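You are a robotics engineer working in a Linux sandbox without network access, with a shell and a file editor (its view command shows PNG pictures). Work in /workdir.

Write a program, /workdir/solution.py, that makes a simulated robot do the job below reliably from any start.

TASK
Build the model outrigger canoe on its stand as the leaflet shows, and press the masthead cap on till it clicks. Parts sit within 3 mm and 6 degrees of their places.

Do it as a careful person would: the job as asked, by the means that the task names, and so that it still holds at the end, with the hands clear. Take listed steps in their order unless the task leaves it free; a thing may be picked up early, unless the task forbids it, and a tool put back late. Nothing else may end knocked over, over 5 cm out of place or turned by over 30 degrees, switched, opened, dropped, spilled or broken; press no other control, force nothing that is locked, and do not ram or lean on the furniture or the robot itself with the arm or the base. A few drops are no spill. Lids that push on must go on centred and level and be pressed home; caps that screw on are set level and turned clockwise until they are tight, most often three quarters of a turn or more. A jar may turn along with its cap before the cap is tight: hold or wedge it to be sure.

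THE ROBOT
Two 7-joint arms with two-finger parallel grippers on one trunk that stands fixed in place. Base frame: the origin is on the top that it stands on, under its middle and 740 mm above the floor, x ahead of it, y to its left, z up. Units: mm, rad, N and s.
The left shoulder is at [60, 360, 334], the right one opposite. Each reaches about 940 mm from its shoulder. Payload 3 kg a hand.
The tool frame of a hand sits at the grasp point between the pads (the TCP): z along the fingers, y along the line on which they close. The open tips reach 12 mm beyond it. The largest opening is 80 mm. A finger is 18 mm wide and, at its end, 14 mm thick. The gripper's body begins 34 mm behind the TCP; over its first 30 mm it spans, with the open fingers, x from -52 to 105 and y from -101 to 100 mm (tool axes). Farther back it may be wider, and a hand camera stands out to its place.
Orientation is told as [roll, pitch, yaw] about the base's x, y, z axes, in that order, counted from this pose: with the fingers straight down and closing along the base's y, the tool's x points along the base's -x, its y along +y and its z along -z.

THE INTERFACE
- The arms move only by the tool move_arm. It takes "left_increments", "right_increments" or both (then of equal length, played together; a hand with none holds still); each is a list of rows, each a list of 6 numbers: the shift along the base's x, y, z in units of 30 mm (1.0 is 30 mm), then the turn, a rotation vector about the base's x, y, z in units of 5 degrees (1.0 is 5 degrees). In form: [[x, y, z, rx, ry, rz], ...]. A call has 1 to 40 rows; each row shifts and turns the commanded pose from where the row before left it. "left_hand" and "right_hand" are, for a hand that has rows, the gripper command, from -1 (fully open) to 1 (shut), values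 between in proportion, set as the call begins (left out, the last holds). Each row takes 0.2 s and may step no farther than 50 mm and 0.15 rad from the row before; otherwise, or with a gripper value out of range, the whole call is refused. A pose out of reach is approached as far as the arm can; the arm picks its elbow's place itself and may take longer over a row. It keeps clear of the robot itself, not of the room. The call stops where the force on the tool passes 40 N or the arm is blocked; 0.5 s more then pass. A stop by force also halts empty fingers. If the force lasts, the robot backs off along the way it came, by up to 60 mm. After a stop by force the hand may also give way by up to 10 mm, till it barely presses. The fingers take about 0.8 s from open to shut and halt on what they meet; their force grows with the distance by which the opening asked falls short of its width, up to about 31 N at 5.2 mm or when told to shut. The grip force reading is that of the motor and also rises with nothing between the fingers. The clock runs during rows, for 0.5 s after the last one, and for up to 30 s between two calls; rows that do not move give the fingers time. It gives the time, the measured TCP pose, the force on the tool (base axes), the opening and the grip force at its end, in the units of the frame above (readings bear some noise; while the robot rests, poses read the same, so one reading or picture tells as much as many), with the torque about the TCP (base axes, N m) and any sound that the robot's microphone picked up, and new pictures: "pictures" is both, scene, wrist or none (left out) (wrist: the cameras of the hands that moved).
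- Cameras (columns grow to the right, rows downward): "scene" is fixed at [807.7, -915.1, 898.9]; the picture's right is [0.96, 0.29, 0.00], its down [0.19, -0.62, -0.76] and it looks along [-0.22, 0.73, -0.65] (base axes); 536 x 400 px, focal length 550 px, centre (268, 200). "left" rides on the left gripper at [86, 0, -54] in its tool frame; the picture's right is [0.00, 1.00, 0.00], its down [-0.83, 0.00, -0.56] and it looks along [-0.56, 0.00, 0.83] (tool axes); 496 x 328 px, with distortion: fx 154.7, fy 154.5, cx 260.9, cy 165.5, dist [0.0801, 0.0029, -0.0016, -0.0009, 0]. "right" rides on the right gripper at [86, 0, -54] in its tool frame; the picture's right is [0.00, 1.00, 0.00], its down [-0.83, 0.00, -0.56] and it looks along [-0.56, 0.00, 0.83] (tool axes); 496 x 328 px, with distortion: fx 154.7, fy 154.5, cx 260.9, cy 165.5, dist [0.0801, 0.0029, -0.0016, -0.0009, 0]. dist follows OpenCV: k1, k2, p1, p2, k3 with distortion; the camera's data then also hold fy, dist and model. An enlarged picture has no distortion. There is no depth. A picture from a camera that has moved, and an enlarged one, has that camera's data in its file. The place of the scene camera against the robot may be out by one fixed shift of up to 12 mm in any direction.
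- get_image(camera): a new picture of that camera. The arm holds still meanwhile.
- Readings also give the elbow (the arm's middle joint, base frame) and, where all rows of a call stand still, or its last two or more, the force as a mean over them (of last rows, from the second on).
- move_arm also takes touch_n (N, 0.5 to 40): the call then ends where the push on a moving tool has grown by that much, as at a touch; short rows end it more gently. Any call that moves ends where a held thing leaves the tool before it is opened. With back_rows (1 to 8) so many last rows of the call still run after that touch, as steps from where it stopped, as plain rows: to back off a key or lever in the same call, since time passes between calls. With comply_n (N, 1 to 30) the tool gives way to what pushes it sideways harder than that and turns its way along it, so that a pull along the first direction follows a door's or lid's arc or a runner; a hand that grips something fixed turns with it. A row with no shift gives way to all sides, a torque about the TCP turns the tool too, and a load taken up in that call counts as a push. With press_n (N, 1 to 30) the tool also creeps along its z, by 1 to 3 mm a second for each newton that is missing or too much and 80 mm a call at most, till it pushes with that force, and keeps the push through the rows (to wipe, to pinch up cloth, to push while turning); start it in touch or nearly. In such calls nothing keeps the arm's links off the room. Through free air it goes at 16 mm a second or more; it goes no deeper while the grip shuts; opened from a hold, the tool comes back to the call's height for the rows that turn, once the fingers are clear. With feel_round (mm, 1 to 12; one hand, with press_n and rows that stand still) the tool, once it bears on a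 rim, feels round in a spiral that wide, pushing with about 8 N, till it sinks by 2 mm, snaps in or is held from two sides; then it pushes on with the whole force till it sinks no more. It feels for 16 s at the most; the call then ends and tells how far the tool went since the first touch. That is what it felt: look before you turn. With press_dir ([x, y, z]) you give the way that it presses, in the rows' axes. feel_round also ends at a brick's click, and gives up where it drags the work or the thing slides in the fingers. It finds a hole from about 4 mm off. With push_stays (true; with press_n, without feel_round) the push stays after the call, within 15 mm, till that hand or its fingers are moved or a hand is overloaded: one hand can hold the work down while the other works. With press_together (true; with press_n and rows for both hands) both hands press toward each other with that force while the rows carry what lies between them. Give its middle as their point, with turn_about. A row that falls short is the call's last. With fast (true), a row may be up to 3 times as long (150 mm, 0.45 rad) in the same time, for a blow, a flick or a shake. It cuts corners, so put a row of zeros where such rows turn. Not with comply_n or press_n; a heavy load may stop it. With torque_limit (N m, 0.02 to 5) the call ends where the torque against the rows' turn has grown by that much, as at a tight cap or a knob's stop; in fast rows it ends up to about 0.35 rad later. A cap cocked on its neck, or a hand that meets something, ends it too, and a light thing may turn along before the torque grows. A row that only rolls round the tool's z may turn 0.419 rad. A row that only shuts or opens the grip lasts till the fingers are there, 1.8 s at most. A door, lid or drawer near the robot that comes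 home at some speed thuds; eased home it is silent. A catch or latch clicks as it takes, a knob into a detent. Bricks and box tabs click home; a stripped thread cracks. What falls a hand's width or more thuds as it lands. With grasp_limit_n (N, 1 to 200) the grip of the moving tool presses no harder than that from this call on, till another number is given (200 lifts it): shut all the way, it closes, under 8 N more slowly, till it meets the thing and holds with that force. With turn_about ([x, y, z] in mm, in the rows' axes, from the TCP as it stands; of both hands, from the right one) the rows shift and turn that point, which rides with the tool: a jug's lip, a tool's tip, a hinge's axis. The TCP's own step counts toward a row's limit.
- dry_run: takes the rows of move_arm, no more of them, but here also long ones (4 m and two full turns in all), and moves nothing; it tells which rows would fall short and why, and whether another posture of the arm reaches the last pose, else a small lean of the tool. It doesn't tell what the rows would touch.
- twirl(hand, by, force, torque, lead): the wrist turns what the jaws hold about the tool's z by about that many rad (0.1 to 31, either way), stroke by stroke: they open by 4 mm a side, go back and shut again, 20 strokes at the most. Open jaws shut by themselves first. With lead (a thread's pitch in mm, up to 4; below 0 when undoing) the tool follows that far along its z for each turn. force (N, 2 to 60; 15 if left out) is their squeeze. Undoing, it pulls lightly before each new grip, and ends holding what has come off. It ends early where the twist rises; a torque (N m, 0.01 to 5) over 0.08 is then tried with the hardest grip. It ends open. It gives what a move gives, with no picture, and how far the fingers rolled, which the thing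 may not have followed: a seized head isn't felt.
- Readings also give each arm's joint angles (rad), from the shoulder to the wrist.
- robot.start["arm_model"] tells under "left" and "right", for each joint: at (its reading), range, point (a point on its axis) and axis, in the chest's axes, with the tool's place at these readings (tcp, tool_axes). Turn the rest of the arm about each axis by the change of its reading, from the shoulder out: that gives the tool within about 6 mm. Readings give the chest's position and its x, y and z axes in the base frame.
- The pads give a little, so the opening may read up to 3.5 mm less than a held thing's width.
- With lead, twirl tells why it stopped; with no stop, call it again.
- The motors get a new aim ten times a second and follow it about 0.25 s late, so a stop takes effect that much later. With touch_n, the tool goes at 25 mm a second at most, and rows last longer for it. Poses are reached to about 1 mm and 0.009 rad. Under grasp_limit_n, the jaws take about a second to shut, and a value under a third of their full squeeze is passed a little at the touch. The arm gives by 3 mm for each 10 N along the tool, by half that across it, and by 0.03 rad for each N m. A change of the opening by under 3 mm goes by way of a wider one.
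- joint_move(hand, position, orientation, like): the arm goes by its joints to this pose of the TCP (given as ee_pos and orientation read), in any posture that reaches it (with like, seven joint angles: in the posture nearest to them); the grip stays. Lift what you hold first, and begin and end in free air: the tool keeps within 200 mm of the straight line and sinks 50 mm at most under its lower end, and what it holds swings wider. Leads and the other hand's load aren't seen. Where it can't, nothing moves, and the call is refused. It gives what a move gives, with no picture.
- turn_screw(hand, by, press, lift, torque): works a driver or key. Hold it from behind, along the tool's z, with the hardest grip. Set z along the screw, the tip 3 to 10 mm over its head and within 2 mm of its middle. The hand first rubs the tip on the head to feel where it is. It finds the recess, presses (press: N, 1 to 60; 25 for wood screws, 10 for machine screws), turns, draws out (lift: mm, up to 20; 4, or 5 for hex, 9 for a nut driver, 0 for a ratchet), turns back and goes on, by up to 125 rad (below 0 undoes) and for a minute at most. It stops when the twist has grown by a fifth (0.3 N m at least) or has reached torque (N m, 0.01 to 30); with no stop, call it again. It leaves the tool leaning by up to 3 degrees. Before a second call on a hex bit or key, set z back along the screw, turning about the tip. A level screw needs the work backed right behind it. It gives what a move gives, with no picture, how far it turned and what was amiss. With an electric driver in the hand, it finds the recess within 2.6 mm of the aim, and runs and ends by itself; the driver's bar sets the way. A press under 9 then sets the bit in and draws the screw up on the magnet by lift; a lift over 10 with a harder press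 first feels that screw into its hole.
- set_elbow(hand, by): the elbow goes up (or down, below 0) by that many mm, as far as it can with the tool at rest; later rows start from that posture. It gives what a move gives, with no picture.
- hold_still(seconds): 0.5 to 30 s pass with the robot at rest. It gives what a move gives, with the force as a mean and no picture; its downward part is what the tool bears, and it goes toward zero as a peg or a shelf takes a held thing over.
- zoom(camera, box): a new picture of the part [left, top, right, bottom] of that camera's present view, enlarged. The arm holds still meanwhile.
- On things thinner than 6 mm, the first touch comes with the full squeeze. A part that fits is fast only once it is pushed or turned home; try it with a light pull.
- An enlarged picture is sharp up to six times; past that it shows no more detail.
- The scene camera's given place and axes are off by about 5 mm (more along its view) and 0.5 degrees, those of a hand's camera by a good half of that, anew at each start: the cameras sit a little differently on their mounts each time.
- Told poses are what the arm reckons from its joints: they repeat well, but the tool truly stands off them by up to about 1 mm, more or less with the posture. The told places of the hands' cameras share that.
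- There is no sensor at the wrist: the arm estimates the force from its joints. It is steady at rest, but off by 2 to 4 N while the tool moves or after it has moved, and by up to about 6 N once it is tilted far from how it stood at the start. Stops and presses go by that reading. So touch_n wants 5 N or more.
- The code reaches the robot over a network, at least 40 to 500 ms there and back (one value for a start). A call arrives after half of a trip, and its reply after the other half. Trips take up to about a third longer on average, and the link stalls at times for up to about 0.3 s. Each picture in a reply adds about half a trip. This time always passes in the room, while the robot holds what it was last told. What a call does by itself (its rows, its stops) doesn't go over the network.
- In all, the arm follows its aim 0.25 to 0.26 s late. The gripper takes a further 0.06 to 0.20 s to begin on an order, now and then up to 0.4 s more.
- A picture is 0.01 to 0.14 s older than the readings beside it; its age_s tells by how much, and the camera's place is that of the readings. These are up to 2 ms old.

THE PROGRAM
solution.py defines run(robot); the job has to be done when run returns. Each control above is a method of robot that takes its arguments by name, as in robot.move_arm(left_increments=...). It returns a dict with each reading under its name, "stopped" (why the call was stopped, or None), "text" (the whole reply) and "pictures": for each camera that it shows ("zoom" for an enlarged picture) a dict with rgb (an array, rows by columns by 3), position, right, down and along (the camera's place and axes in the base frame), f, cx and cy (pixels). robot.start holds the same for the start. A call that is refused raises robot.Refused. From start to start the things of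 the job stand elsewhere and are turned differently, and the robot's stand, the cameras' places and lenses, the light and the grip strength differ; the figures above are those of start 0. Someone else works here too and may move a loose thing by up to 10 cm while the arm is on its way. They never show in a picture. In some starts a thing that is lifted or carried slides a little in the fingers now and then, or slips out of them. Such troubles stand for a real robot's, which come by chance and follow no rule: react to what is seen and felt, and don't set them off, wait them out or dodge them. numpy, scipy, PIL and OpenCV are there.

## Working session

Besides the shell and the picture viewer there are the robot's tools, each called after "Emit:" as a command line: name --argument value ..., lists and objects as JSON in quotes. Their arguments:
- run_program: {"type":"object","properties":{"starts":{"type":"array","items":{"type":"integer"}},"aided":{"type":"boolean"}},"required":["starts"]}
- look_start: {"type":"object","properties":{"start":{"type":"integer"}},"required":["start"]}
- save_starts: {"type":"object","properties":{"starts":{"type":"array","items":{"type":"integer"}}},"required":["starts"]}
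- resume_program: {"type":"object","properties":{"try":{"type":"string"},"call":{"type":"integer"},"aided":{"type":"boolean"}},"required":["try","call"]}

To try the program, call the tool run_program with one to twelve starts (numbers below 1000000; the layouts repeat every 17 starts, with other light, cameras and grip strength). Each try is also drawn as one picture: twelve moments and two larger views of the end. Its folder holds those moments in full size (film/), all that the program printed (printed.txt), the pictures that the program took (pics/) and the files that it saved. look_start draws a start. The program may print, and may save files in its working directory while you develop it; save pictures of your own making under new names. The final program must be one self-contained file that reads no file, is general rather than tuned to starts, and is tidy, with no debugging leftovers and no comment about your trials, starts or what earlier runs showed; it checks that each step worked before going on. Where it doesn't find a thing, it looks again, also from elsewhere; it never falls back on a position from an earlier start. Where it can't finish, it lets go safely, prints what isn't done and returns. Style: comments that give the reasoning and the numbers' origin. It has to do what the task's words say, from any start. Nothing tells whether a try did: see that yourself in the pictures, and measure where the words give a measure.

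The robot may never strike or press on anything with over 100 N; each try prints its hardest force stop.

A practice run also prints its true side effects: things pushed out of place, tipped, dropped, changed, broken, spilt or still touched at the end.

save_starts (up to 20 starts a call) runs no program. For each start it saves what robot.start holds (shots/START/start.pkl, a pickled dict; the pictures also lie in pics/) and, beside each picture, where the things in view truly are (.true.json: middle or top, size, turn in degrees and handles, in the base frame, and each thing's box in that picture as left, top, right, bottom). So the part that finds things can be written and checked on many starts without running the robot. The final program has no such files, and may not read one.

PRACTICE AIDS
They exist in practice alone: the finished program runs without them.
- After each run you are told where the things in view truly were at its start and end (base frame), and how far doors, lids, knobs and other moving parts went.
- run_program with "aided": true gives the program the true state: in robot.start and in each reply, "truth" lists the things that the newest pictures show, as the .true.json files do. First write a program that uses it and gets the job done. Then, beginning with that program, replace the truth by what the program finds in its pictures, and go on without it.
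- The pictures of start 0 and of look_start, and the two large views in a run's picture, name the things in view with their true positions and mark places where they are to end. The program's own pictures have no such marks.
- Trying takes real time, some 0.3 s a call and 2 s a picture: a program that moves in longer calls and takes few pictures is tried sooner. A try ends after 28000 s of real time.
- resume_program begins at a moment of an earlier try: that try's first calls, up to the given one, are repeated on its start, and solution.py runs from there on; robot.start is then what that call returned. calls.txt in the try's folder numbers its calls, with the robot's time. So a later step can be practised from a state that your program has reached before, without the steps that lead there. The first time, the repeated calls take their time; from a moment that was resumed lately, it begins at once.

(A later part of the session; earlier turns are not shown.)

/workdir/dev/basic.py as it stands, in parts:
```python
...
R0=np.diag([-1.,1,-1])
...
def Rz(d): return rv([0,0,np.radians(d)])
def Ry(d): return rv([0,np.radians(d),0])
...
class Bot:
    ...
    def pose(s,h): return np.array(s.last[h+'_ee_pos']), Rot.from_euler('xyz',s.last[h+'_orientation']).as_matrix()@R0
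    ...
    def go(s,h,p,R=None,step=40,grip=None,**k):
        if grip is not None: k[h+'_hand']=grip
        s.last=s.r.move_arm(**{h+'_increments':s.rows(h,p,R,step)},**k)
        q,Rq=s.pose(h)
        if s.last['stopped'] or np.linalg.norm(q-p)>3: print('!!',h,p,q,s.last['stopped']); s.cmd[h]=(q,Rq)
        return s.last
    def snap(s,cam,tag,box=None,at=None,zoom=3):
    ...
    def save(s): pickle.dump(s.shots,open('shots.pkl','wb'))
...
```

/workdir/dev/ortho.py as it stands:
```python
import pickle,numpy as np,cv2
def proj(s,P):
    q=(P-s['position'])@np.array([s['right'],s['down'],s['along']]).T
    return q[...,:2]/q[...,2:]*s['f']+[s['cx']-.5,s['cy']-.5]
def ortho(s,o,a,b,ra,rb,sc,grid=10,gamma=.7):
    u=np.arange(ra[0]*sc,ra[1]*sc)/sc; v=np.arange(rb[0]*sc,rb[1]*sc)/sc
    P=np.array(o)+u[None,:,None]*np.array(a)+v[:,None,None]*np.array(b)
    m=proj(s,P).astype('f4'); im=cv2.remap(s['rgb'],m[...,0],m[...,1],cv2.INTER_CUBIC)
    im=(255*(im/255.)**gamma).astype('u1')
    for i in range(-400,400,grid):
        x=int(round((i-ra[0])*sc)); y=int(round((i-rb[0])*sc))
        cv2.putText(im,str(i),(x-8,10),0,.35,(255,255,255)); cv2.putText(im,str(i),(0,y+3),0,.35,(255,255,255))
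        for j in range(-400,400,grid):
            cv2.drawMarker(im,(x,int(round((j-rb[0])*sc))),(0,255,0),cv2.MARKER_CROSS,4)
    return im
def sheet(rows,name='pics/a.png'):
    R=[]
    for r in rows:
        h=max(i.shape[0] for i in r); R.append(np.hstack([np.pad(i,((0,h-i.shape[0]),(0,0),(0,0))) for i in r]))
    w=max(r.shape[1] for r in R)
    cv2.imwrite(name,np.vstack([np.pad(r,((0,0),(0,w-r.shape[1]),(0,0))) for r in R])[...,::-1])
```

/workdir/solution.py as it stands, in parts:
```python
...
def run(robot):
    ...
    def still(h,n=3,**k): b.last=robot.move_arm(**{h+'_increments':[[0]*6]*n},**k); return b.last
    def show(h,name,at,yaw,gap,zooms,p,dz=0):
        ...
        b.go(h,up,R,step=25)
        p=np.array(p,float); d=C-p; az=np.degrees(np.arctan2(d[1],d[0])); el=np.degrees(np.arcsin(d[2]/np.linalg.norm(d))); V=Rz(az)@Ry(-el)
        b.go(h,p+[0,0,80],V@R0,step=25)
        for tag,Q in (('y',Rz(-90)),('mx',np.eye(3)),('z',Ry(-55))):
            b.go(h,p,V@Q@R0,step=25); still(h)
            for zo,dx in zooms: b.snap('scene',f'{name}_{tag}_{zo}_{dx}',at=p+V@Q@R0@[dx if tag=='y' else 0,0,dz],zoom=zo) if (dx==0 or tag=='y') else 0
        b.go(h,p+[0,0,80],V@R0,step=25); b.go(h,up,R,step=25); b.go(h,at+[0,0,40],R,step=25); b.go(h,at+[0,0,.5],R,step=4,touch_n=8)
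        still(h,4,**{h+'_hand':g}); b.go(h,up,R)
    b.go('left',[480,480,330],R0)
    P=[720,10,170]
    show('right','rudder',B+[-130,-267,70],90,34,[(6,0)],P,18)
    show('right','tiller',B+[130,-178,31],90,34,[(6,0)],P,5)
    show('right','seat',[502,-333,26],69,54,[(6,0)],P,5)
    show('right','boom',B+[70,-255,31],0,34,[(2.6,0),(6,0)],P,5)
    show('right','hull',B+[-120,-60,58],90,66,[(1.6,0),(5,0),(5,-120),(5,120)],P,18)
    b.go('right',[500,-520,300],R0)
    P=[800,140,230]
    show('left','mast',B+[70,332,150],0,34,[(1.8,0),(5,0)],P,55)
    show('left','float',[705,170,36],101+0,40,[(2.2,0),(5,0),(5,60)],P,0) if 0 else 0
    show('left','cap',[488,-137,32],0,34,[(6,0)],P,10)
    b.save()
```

Emit:
run_program --starts '[5]' --aided true

```text
start 5: the program ran to its end; ended at 429 s after 195 calls; force stops 0; side effects: none; picture: runs/008_start5/film.png
truly, at the start (base frame, mm): canoe hull middle [435.0, -197.0, 42.0], turned 90.0 degrees; outrigger float middle [392.0, 143.0, 41.0], turned -88.0 degrees; cross boom middle [625.0, -395.0, 24.0], turned 180.0 degrees; outrigger float middle [705.0, 170.0, 41.0], turned 101.0 degrees; cross boom middle [625.0, -445.0, 24.0], turned 180.0 degrees; mast block middle [431.0, -507.0, 19.0], turned 100.0 degrees; stern seat middle [502.0, -333.0, 17.0], turned -111.0 degrees; canoe rudder middle [425.0, -415.0, 51.0], turned 90.0 degrees; canoe tiller middle [685.0, -299.0, 26.0], turned 90.0 degrees; canoe mast middle [625.0, 192.0, 93.0], turned 90.0 degrees; lateen sail middle [437.0, 105.0, 112.0], turned 90.0 degrees; masthead cap middle [488.0, -137.0, 21.0], turned -19.0 degrees; model stand middle [610.0, -140.0, 33.0], turned 90.0 degrees; canoe work board middle [555.0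, -140.0, 66.0], turned 90.0 degrees; canoe leaflet middle [250.0, -118.0, 133.0], turned 85.0 degrees
truly, at the end (base frame, mm): canoe hull middle [435.0, -197.0, 42.0], turned 90.0 degrees; outrigger float middle [392.0, 143.0, 41.0], turned -88.0 degrees; cross boom middle [625.0, -395.0, 24.0], turned -180.0 degrees; outrigger float middle [705.0, 170.0, 41.0], turned 101.0 degrees; cross boom middle [625.0, -445.0, 24.0], turned 180.0 degrees; mast block middle [431.0, -507.0, 19.0], turned 100.0 degrees; stern seat middle [502.0, -333.0, 17.0], turned -111.0 degrees; canoe rudder middle [425.0, -415.0, 51.0], turned 90.0 degrees; canoe tiller middle [686.0, -299.0, 26.0], turned 90.0 degrees; canoe mast middle [624.0, 192.0, 93.0], turned 90.0 degrees; lateen sail middle [437.0, 105.0, 112.0], turned 90.0 degrees; masthead cap middle [488.0, -137.0, 21.0], turned -20.0 degrees; canoe work board middle [555.0, -140.0, 66.0], turned 90.0 degrees; model stand middle [610.0, -140.0, 33.0], turned 90.0 degrees; canoe leaflet middle [250.0, -118.0, 133.0], turned 85.0 degrees
rudder gap 11.5 23.1 [-0.9, -0.7, 0.2] [-0.5, -0.9, 0.1] [424.2, -406.8, 70.1]
    11.2 [-0.8, -0.2, -0.4]
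!! right [720.  10. 170.] [717.6  11.6 167.6] None
!! right [ 425. -407.  270.] [ 426.5 -408.4  272.3] None
tiller gap 19.8 22.8 [-2.4, 0.0, 1.5] [-2.9, 0.2, 1.0] [685.1, -318.3, 30.8]
    12.8 [-1.0, -1.4, 0.3]
!! right [ 685.  -318.    31.5] [ 685.5 -317.9   32.1] stopped in row 10 (right hand): the force on the tool changed by as much as was asked; the commanded pose now lies on the row's line, as far along as the tool got
seat gap 33.6 23.4 [-1.2, -4.5, 3.7] [-0.6, -4.4, 3.1] [501.5, -334.4, 26.8]
    33.6 [-0.6, -1.1, -1.2]
boom gap 13.8 23.0 [0.0, -1.2, -0.2] [0.0, -1.2, -0.3] [624.5, -394.9, 29.7]
    13.8 [-0.4, -0.4, 0.0]
!! right [ 625.  -395.    31.5] [ 624.6 -394.6   29.9] stopped in row 10 (right hand): the force on the tool changed by as much as was asked; the commanded pose now lies on the row's line, as far along as the tool got
hull gap 45.4 22.9 [-0.7, -1.5, -0.2] [-0.8, -1.3, 0.0] [435.2, -201.0, 58.2]
    45.4 [-0.8, -1.6, -2.6]
!! right [ 435.  -200.    58.5] [ 435.6 -201.    58.3] stopped in row 10 (right hand): the force on the tool changed by as much as was asked; the commanded pose now lies on the row's line, as far along as the tool got
mast gap 8.3 22.8 [-1.5, 0.0, 0.8] [-0.7, 0.4, 0.6] [625.0, 191.8, 149.1]
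    8.3 [-2.4, 1.0, 0.7]
cap gap 13.8 23.4 [-0.8, -0.2, 0.8] [-0.5, 0.0, -0.4] [488.2, -137.1, 30.5]
    13.8 [-1.1, -1.6, 0.2]
```

```bash
cd /workdir; cat > dev/v8.py <<'E'
import sys; sys.path.insert(0,'dev')
from ortho import *
S=pickle.load(open('runs/008_start5/shots.pkl','rb'))
T={s['tag']:s for s in S}
def v(tag,ra,rb,sc,h='right_pose',off=(3.2,-5.0),gamma=.7):
    s=T[tag]; p,R=s[h]; k=tag.split('_')[1]
    a=R[:,0] if k=='y' else R[:,1]; b=R[:,2]
    if k=='z':
        d=s['position']-p; b=np.cross(a,d); b/=np.linalg.norm(b)
    return ortho(s,p+a*off[0]+b*off[1],a,b,ra,rb,sc,gamma=gamma)
E
python3 - <<'E'
exec(open('dev/v8.py').read())
sheet([[v('rudder_y_6_0',(-20,35),(-20,60),7),v('rudder_mx_6_0',(-18,18),(-20,60),7),v('tiller_y_6_0',(-52,14),(-10,20),7,gamma=.5),v('seat_z_6_0',(-25,25),(-25,25),7)],
[v('cap_mx_6_0',(-15,15),(-5,25),9,'left'),v('cap_z_6_0',(-15,15),(-5,25),9,'left'),v('boom_z_6_0',(-15,15),(-15,20),9),v('tiller_z_6_0',(-15,15),(-15,20),9,gamma=.5),v('rudder_z_6_0',(-15,15),(0,40),9)]])
sheet([[v('hull_y_1.6_0',(-175,175),(-20,52),4.4)],[v('hull_y_5_-120',(-170,-110),(-20,40),6),v('hull_y_5_0',(-70,70),(-15,52),6),v('hull_y_5_120',(85,165),(-15,40),6)],[v('hull_mx_5_0',(-30,30),(-15,52),5),v('hull_z_5_0',(-30,30),(-15,52),5),cv2.rotate(v('mast_y_1.8_0',(-15,15),(-30,145),5,'left'),cv2.ROTATE_90_COUNTERCLOCKWISE)]],'pics/b.png')
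E
```

```text
(no output)
```

View /workdir/pics/a.png

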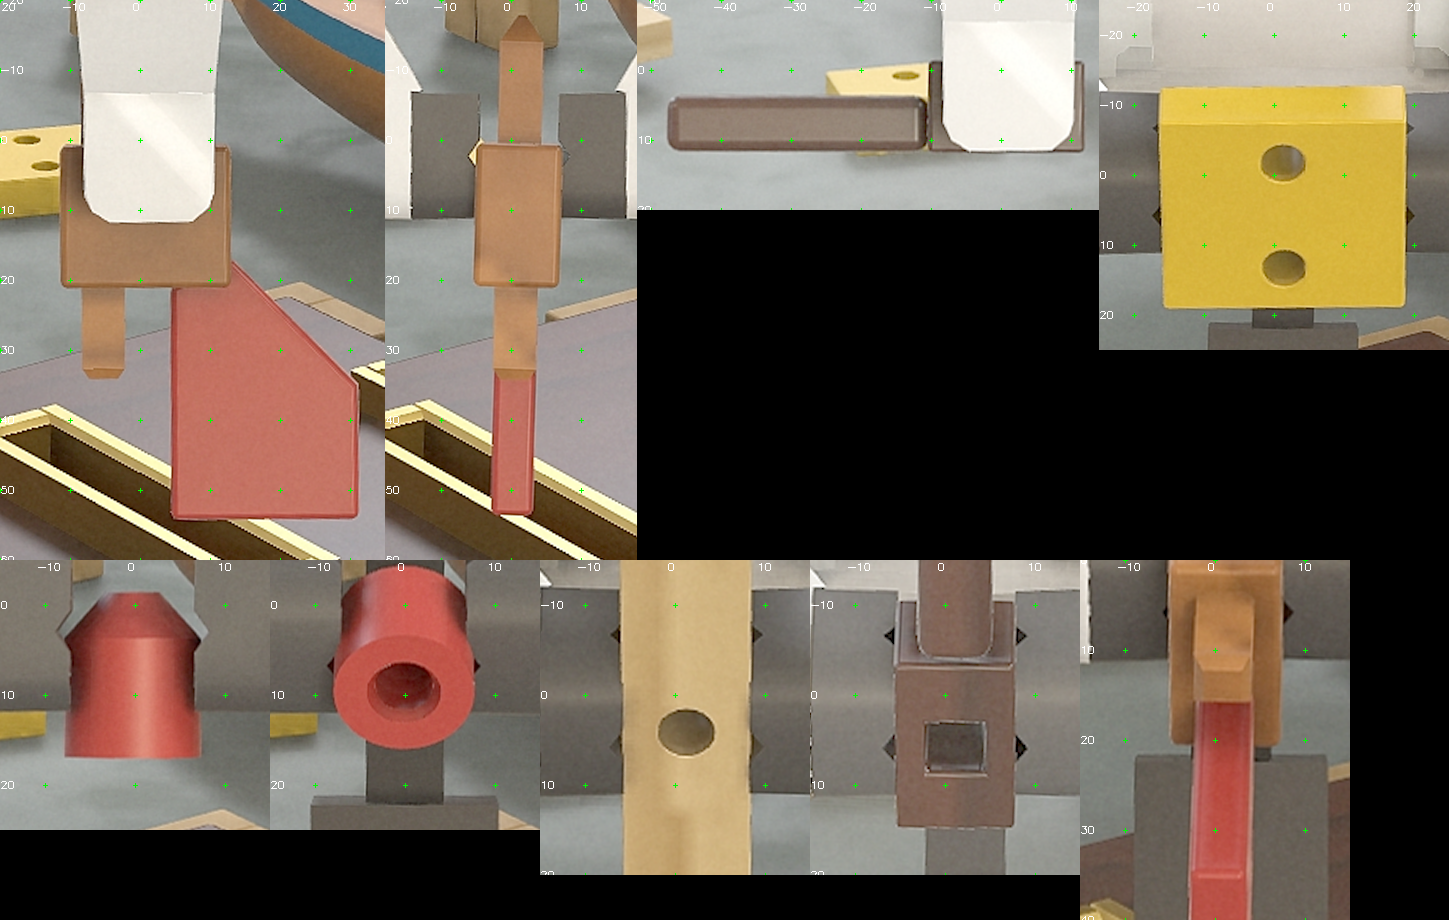

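View /workdir/pics/b.png

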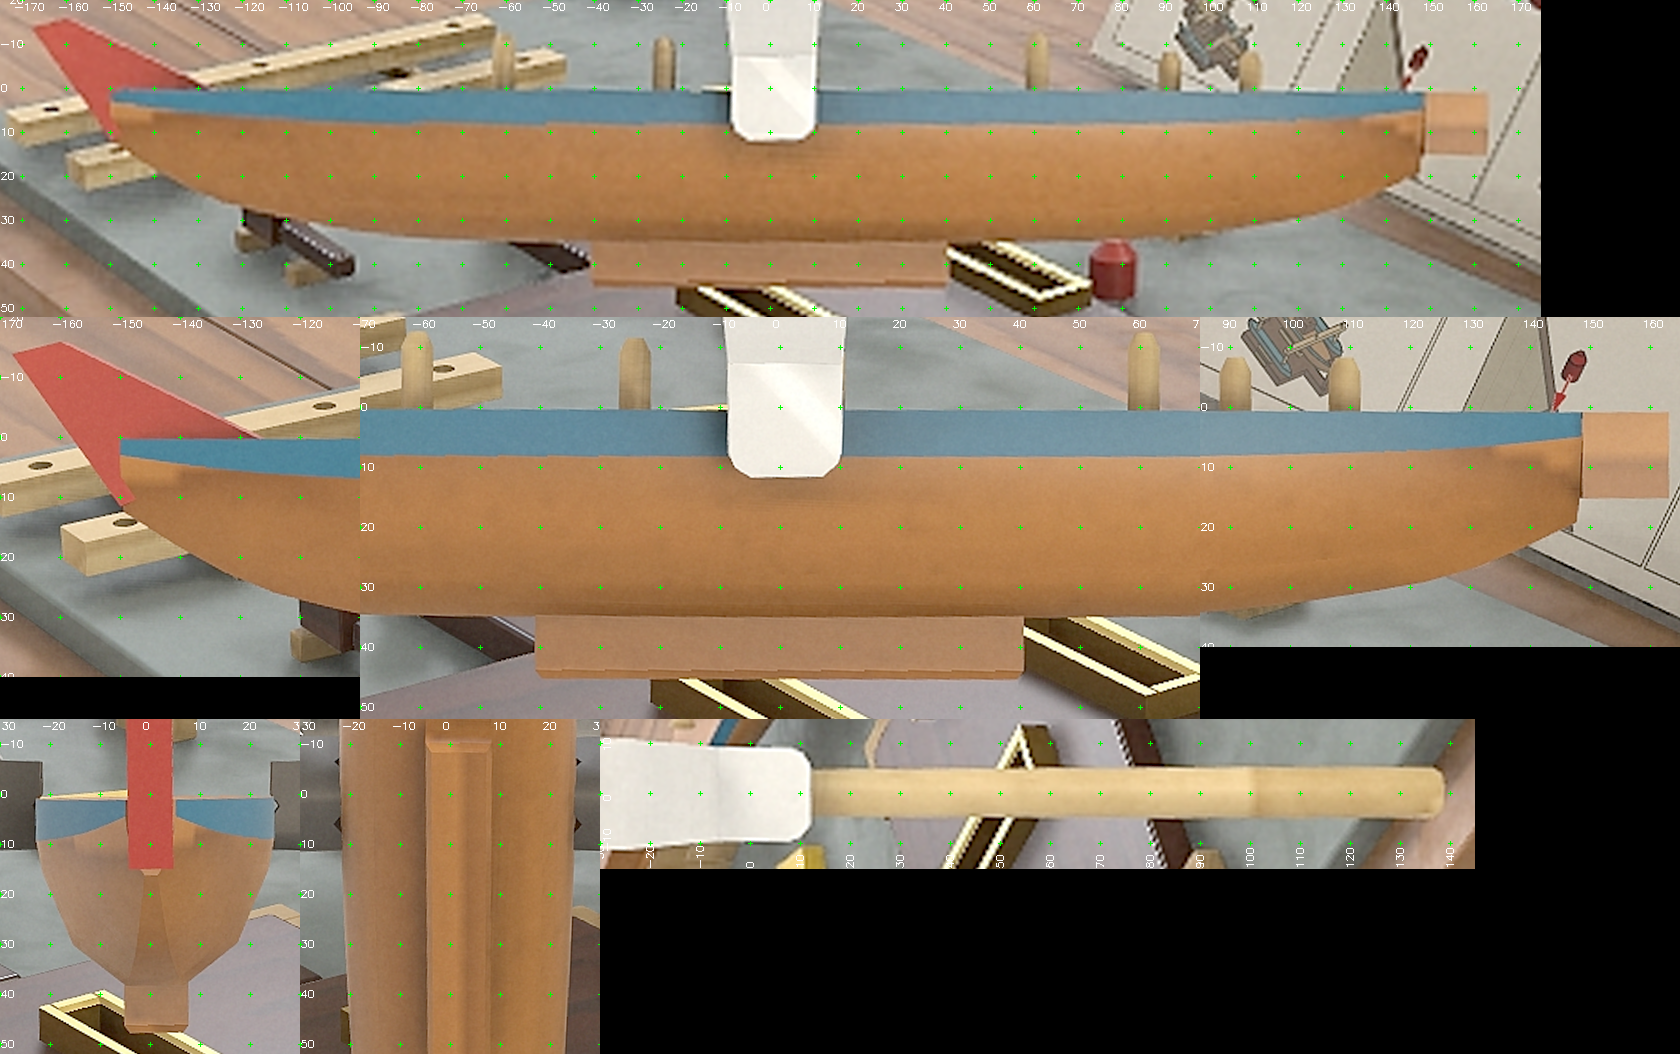

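```bash
cd /workdir; python3 - <<'E'
exec(open('dev/v8.py').read())
st=dict(pickle.load(open('shots/7/start.pkl','rb'))['pictures']['scene'])
st['rgb']=cv2.imread('runs/004_start7/stitch.png')[...,::-1].copy(); st['f']*=6; st['cx']*=6; st['cy']*=6
B=np.array([505,10,0.])
# shift the picture so that the slot corner lands where it is seen
p=proj(st,B+[55-10.4,-44.4,32]); print(p); st['cx']+=480+820-p[0]; st['cy']+=780+682-p[1]
print(proj(st,B+[55+10.4,44.4,32])-[480,780],proj(st,B+[-115,245,12])-[1550,1050],proj(st,B+[70,332,174])-[1550,1050])
T7={s['tag']:s for s in pickle.load(open('runs/007_start5/shots.pkl','rb'))}
c,s=np.cos(np.radians(101)),np.sin(np.radians(101))
sheet([[ortho(st,B+[-125.5,245,0],[0,1,0],[0,0,-1],(-125,125),(-210,0),3.6),v('mast_mx_5_0',(-15,15),(-30,70),7,'left'),v('mast_mx_1.8_0',(-15,15),(-30,70),7,'left'),T['mast_ownz']['rgb'][:,100:400]],
[ortho(st,B+[65,225,12],[-1,0,0],[0,0,-1],(-105,105),(-65,10),4),ortho(T7['float2.5'],[705,170,36],[c,s,0],[s,-c,0],(-105,105),(-20,20),3.6)]])
E
```

```text
[1284.09057295 1462.42432342]
[956.21254251 851.87502579] [718.4936584  641.89359477] [665.0557839  820.77393849]
```

View /workdir/pics/a.png

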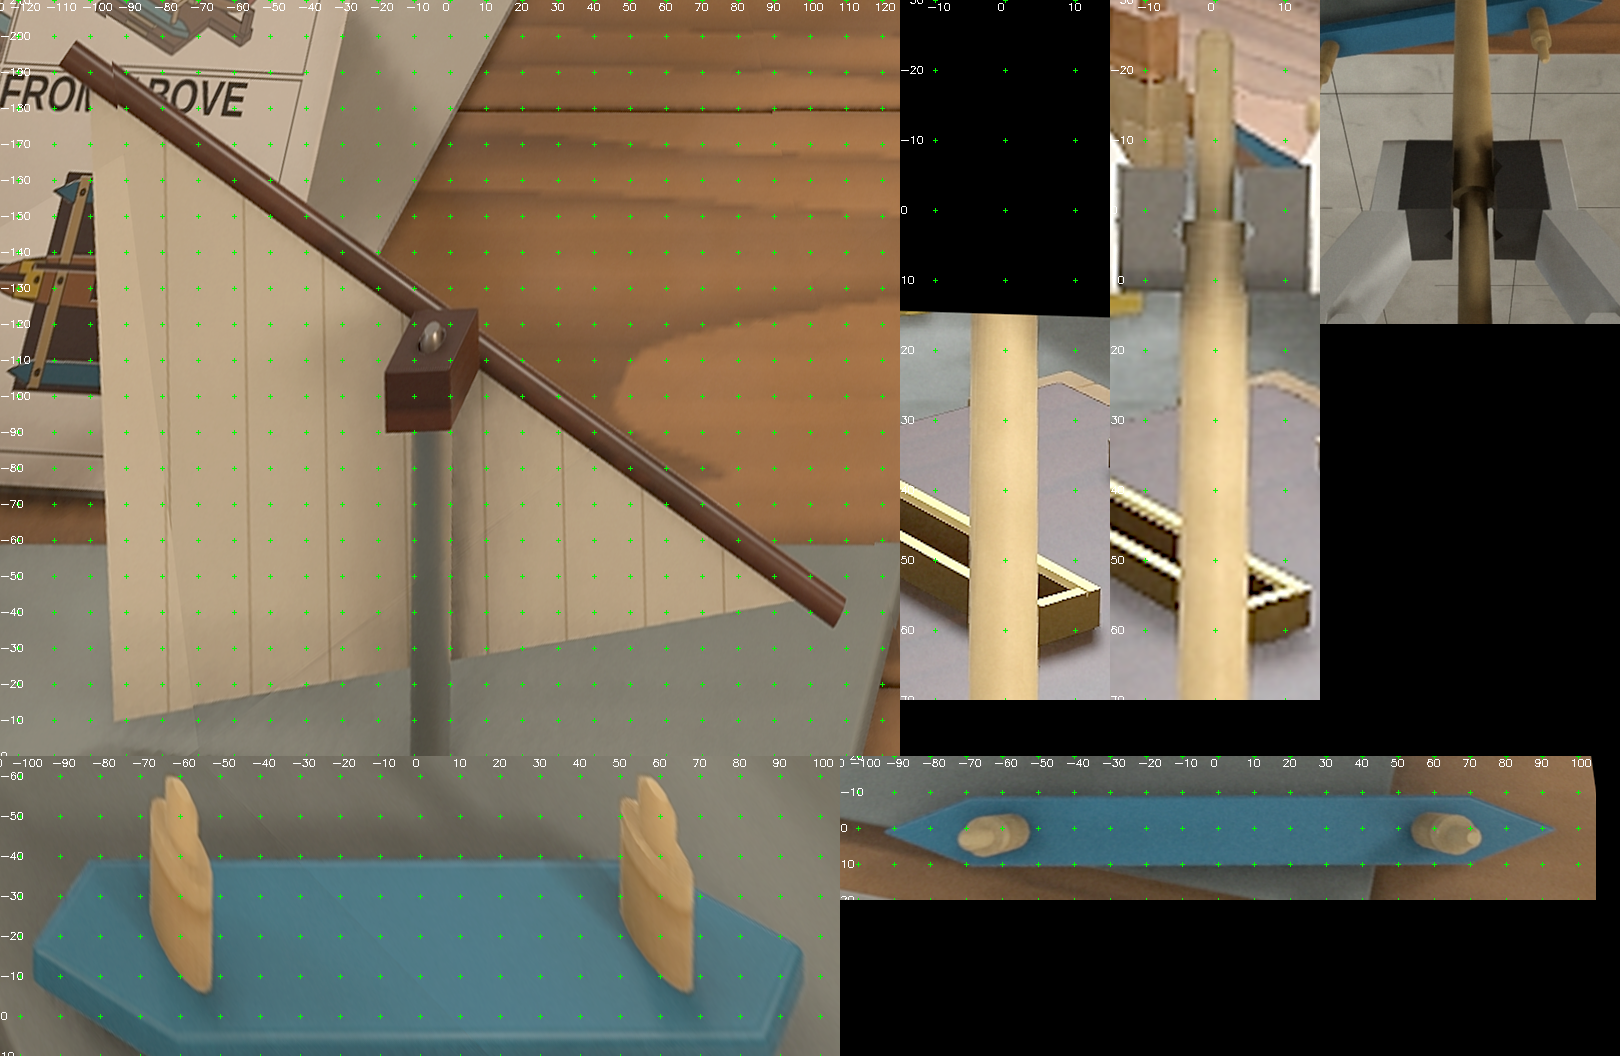

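```bash
cd /workdir; python3 - <<'E'
s=open('solution.py').read()
s=s[:s.index("    b.go('left',[480,480,330],R0)")]
s+='''    b.go('left',[480,480,330],R0)
    P=[720,10,170]
    show('right','block',[431,-507,26],100,54,[(6,0)],P,8)
    def calib(h):
        for k,(yaw,pitch,dist) in enumerate([(0,0,190),(60,0,190),(100,15,200),(0,25,170),(-50,0,190),(0,-10,260),(0,0,150)]):
            if h=='right': yaw=yaw-10
            R=Rz(yaw)@Ry(pitch)@R0; al=R@[-.5,0,.866]; C=B+[55,0,28]-al*dist
            b.go(h,C-R@[86,0,-54],R); a=b.pose(h)[0]; still(h,4); q=b.snap(h,f'cal{h}{k}',at=B+[55,0,28],zoom=1.8)
            p,Rm=b.pose(h); print(h,k,(a-b.cmd[h][0]).round(1),(p-b.cmd[h][0]).round(1),(q['position']-p-Rm@[86,0,-54]).round(1),Rot.from_matrix(Rm@R.T).as_rotvec().round(3))
    b.go('right',[610,-160,260],R0); calib('right')
    b.go('right',[610,-160,260],R0); b.go('right',[500,-520,300],R0)
    b.go('left',[610,-100,330],R0); calib('left')
    b.go('left',[560,-100,260],Rz(90)@R0)
    R=Rz(180)@Ry(-20)@R0
    for y in (-200,-130,-60): 
        b.go('left',[430,y,190],R); b.snap('left',f'leaf{y}',at=[300,y+80,60],zoom=3.5)
    b.go('left',[520,-100,300],Rz(90)@R0); b.go('left',[600,100,300],R0)
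    P=[800,140,230]
    show('left','float',[705+5.7,170-29.5,34],101+0,40,[(2.2,30),(5,30),(5,-40),(5,0)],P,0)
    at=B+[-115+5+2,245,127]; R=Ry(35)@R0
    b.go('left',[560,105,300],R,grip=0.1); b.go('left',at-40*R[:,2],R); b.go('left',at,R,step=5); still('left')
    b.snap('left','sail_pre'); b.snap('left','sail_prez',at=at,zoom=4)
    r=still('left',6,left_hand=1); print(r['left_finger_gap'],r['left_force']); b.snap('left','sail_gz',at=at,zoom=4)
    b.go('left',at+[0,0,40],R,step=4); r=still('left'); print(r['left_finger_gap'],r['left_force'])
    b.snap('left','sail_own'); b.snap('left','sail_ownz',at=at+[0,0,40],zoom=4)
    b.go('left',at+[0,0,190],R,step=20); b.go('left',[700,-40,300],R,step=20)
    p=np.array([700,-40,200.]); d=C-p; az=np.degrees(np.arctan2(d[1],d[0])); el=np.degrees(np.arcsin(d[2]/np.linalg.norm(d))); V=Rz(az)@Ry(-el)
    for tag,Q in (('mx',np.eye(3)),('y',Rz(90))):
        b.go('left',p,V@Q@R,step=20); still('left'); b.snap('scene',f'sail_{tag}',at=p,zoom=1.8); b.snap('scene',f'sail_{tag}_z',at=p,zoom=6)
    b.save()
'''
open('solution.py','w').write(s)
E
```

```text
(no output)
```

Emit:
run_program --starts '[5]' --aided true

```text
start 5: the program ran to its end; ended at 266 s after 133 calls; force stops 0; side effects: canoe sail is still touched; picture: runs/009_start5/film.png
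truly, at the start (base frame, mm): canoe hull middle [435.0, -197.0, 42.0], turned 90.0 degrees; outrigger float middle [392.0, 143.0, 41.0], turned -88.0 degrees; cross boom middle [625.0, -395.0, 24.0], turned 180.0 degrees; outrigger float middle [705.0, 170.0, 41.0], turned 101.0 degrees; cross boom middle [625.0, -445.0, 24.0], turned 180.0 degrees; mast block middle [431.0, -507.0, 19.0], turned 100.0 degrees; stern seat middle [502.0, -333.0, 17.0], turned -111.0 degrees; canoe rudder middle [425.0, -415.0, 51.0], turned 90.0 degrees; canoe tiller middle [685.0, -299.0, 26.0], turned 90.0 degrees; canoe mast middle [625.0, 192.0, 93.0], turned 90.0 degrees; lateen sail middle [437.0, 105.0, 112.0], turned 90.0 degrees; masthead cap middle [488.0, -137.0, 21.0], turned -19.0 degrees; model stand middle [610.0, -140.0, 33.0], turned 90.0 degrees; canoe work board middle [555.0, -140.0, 66.0], turned 90.0 degrees; canoe leaflet middle [250.0, -118.0, 133.0], turned 85.0 degrees
truly, at the end (base frame, mm): canoe hull middle [435.0, -197.0, 42.0], turned 90.0 degrees; outrigger float middle [392.0, 143.0, 41.0], turned -88.0 degrees; cross boom middle [625.0, -395.0, 24.0], turned 180.0 degrees; outrigger float middle [705.0, 170.0, 41.0], turned 101.0 degrees; cross boom middle [625.0, -445.0, 24.0], turned 180.0 degrees; mast block middle [430.0, -507.0, 19.0], turned 100.0 degrees; stern seat middle [502.0, -333.0, 17.0], turned -111.0 degrees; canoe rudder middle [425.0, -415.0, 51.0], turned 90.0 degrees; canoe tiller middle [685.0, -300.0, 26.0], turned 90.0 degrees; canoe mast middle [625.0, 192.0, 93.0], turned 90.0 degrees; lateen sail middle [711.0, -44.0, 185.0], turned -135.0 degrees; masthead cap middle [488.0, -137.0, 21.0], turned -19.0 degrees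; model stand middle [610.0, -140.0, 33.0], turned 90.0 degrees; canoe work board middle [555.0, -140.0, 66.0], turned 90.0 degrees
ht [ 431.  -507.    26.5] [ 430.6 -506.3   26.8] stopped in row 10 (right hand): the force on the tool changed by as much as was asked; the commanded pose now lies on the row's line, as far along as the tool got
right 0 [ 1.  -0.1 -0.3] [ 0.9  0.2 -0. ] [-0.5 -0.1  0.4] [ 0.004 -0.004  0.006]
right 1 [ 0.5  0.8 -0.2] [ 0.5  0.8 -0.2] [-0.6 -0.4  0.6] [ 0.002 -0.001  0.005]
right 2 [0.5 0.4 0. ] [ 0.4  0.3 -0.1] [-0.1 -0.2  0.7] [ 0.005 -0.004  0.006]
right 3 [ 0.3  1.5 -0.1] [ 0.2  0.4 -0.1] [-0.4 -0.4  0.6] [ 0.002 -0.001  0.007]
right 4 [ 0.4  0.3 -0.6] [ 0.4  0.6 -0.6] [-0.3 -0.1  0.6] [-0.002 -0.002  0.001]
right 5 [ 0.6  0.7 -0.8] [ 0.8  0.7 -0.8] [-0.5 -0.1  0.6] [-0.008 -0.004  0.   ]
right 6 [ 0.7  0.6 -0.8] [ 0.6  0.8 -0.5] [-0.6 -0.4  0.9] [ 0.002 -0.002  0.004]
left 0 [ 0.9 -0.5  0.7] [ 0.7 -0.1  0.3] [ 0.1  0.2 -1.8] [0. 0. 0.]
left 1 [ 0.8 -0.7 -0.4] [ 0.6 -0.8 -0.1] [ 0.1  0.4 -1.6] [-0.001 -0.002 -0.001]
left 2 [ 1.1 -0.8  0.2] [ 0.8 -1.1 -0.2] [-0.1 -0.2 -1.3] [0.002 0.    0.002]
!! left [ 650.30278215 -140.          112.06339365] [ 639.8 -136.5  121.2] None
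left 3 [0. 0. 0.] [-0.1  0.3 -1. ] [-0.2 -0.1 -1.6] [ 0.034 -0.03   0.43 ]
left 4 [ 0.1  0.5 -0.8] [-0.   0.3 -0.6] [-0.1  0.1 -1.6] [ 0.005 -0.003 -0.   ]
left 5 [ 1.   0.3 -0. ] [ 0.9  0.1 -0.1] [-0.2  0.1 -1.8] [-0.002 -0.001  0.002]
left 6 [ 0.4  0.1 -0.6] [ 0.4  0.1 -0.5] [-0.2  0.1 -1.4] [ 0.004 -0.002  0.003]
!! left [430, -200, 190] [ 534.1 -119.7  245. ] None
!! left [430, -130, 190] [ 534.2 -119.5  245.2] None
!! left [430, -60, 190] [ 534.2 -119.4  245.2] None
!! left [710.7 140.5  64. ] [713.3 142.  183.2] stopped in row 5 (left hand): the arm was blocked (upper arm on something outside); the commanded pose is now the measured one
!! left [710.7 140.5  34. ] [714.5 141.  170.7] stopped in row 5 (left hand): the arm was blocked (upper arm on something outside); the commanded pose is now the measured one
float gap 0.0 18.2 [-1.3, 0.3, 0.6] [-1.3, 0.0, 0.9] [714.4, 140.8, 170.7]
!! left [710.7 140.5  74. ] [713.8 139.9 129.7] stopped in row 12 (left hand): the arm was blocked (upper arm on something outside); the commanded pose is now the measured one
    0.0 [-0.6, -1.0, -0.9]
!! left [710.7 140.5  34.5] [710.8 140.7  42.2] stopped in row 10 (left hand): the force on the tool changed by as much as was asked; the commanded pose now lies on the row's line, as far along as the tool got
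17.3 [-2.3, -0.4, 0.5]
17.3 [-2.1, -0.2, 0.8]
!! left [700, -40, 300] [624.3   3.3 305.7] None
```

View /workdir/runs/009_start5/film.png

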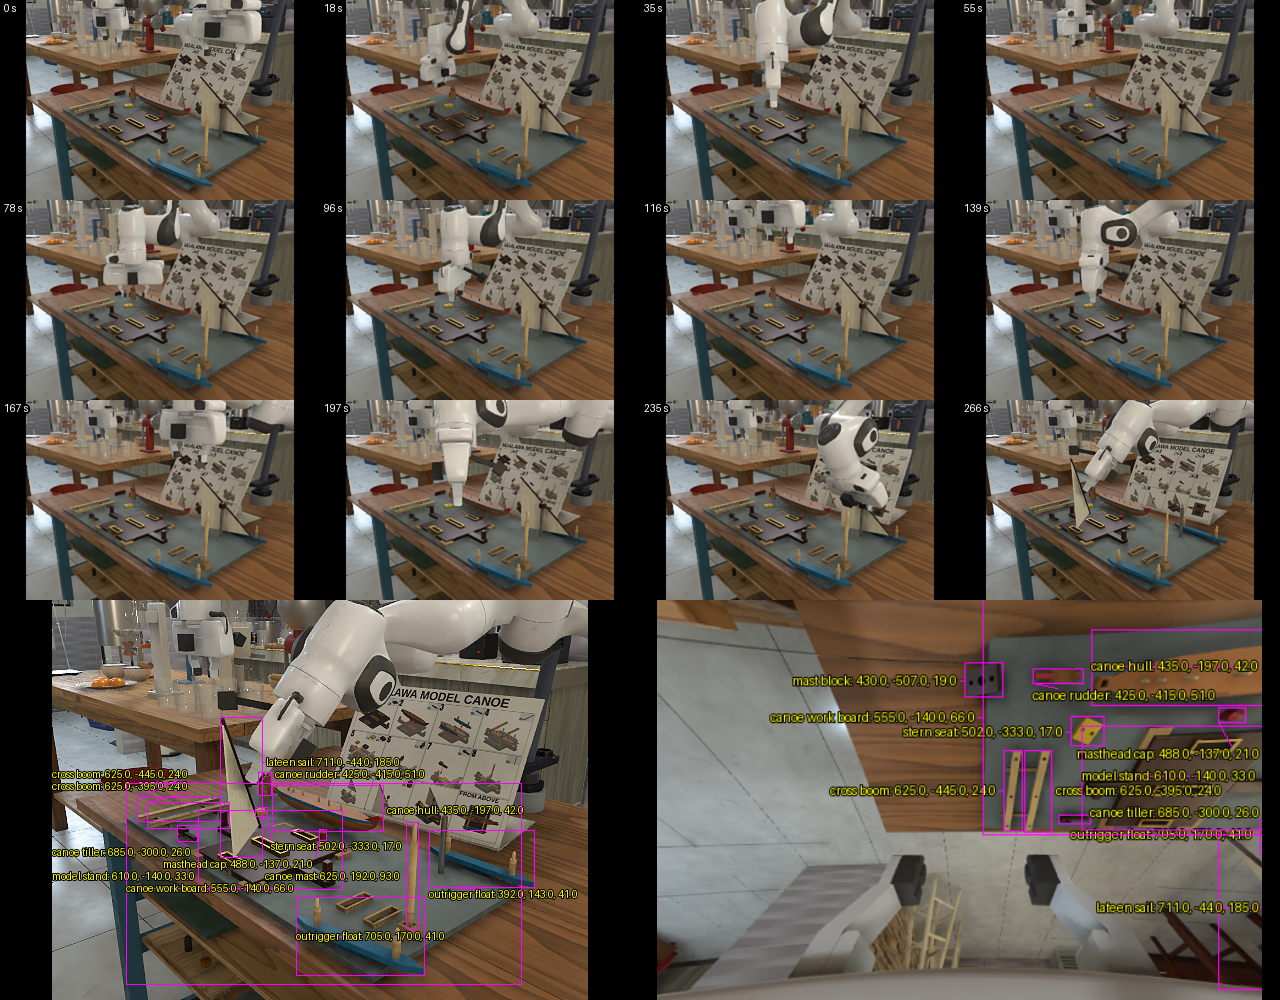

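```bash
cd /workdir; head -c 400 runs/009_start5/printed.txt; sed 's/008_start5/009_start5/' dev/v8.py > dev/v9.py; python3 - <<'E'
exec(open('dev/v9.py').read())
from basic import *
def w(tag,ra,rb,sc,ax):
    s=T[tag]; p,R=s['left']; W=R@(Ry(35)@R0).T
    return ortho(s,p+W@[-17.5 if sc<5 else -7,0,-5],W[:,ax],-W[:,2],ra,rb,sc)
sheet([[w('sail_mx',(-120,120),(-100,115),3,1),w('sail_mx_z',(-20,25),(-25,25),7,1),w('sail_y_z',(-22,22),(-25,25),7,0),v('block_z_6_0',(-22,22),(-25,35),6,gamma=.5)],[T['sail_prez']['rgb'],T['sail_ownz']['rgb'],T['sail_own']['rgb']]])
E
```

```text
block gap 31.7 22.8 [-1.0, -1.1, 0.0] [-0.1, -1.9, 1.7] [431.1, -506.5, 26.6]
    31.7 [-0.2, -0.8, -1.1]
!! right [ 431.  -507.    26.5] [ 430.6 -506.3   26.8] stopped in row 10 (right hand): the force on the tool changed by as much as was asked; the commanded pose now lies on the row's line, as far along as the tool got
right 0 [ 1.  -0.1 -0.3] [ 0.9  0.2 -0. ] [-0.5 -0.1  0.4] [ 0.004 -0.004  0
```

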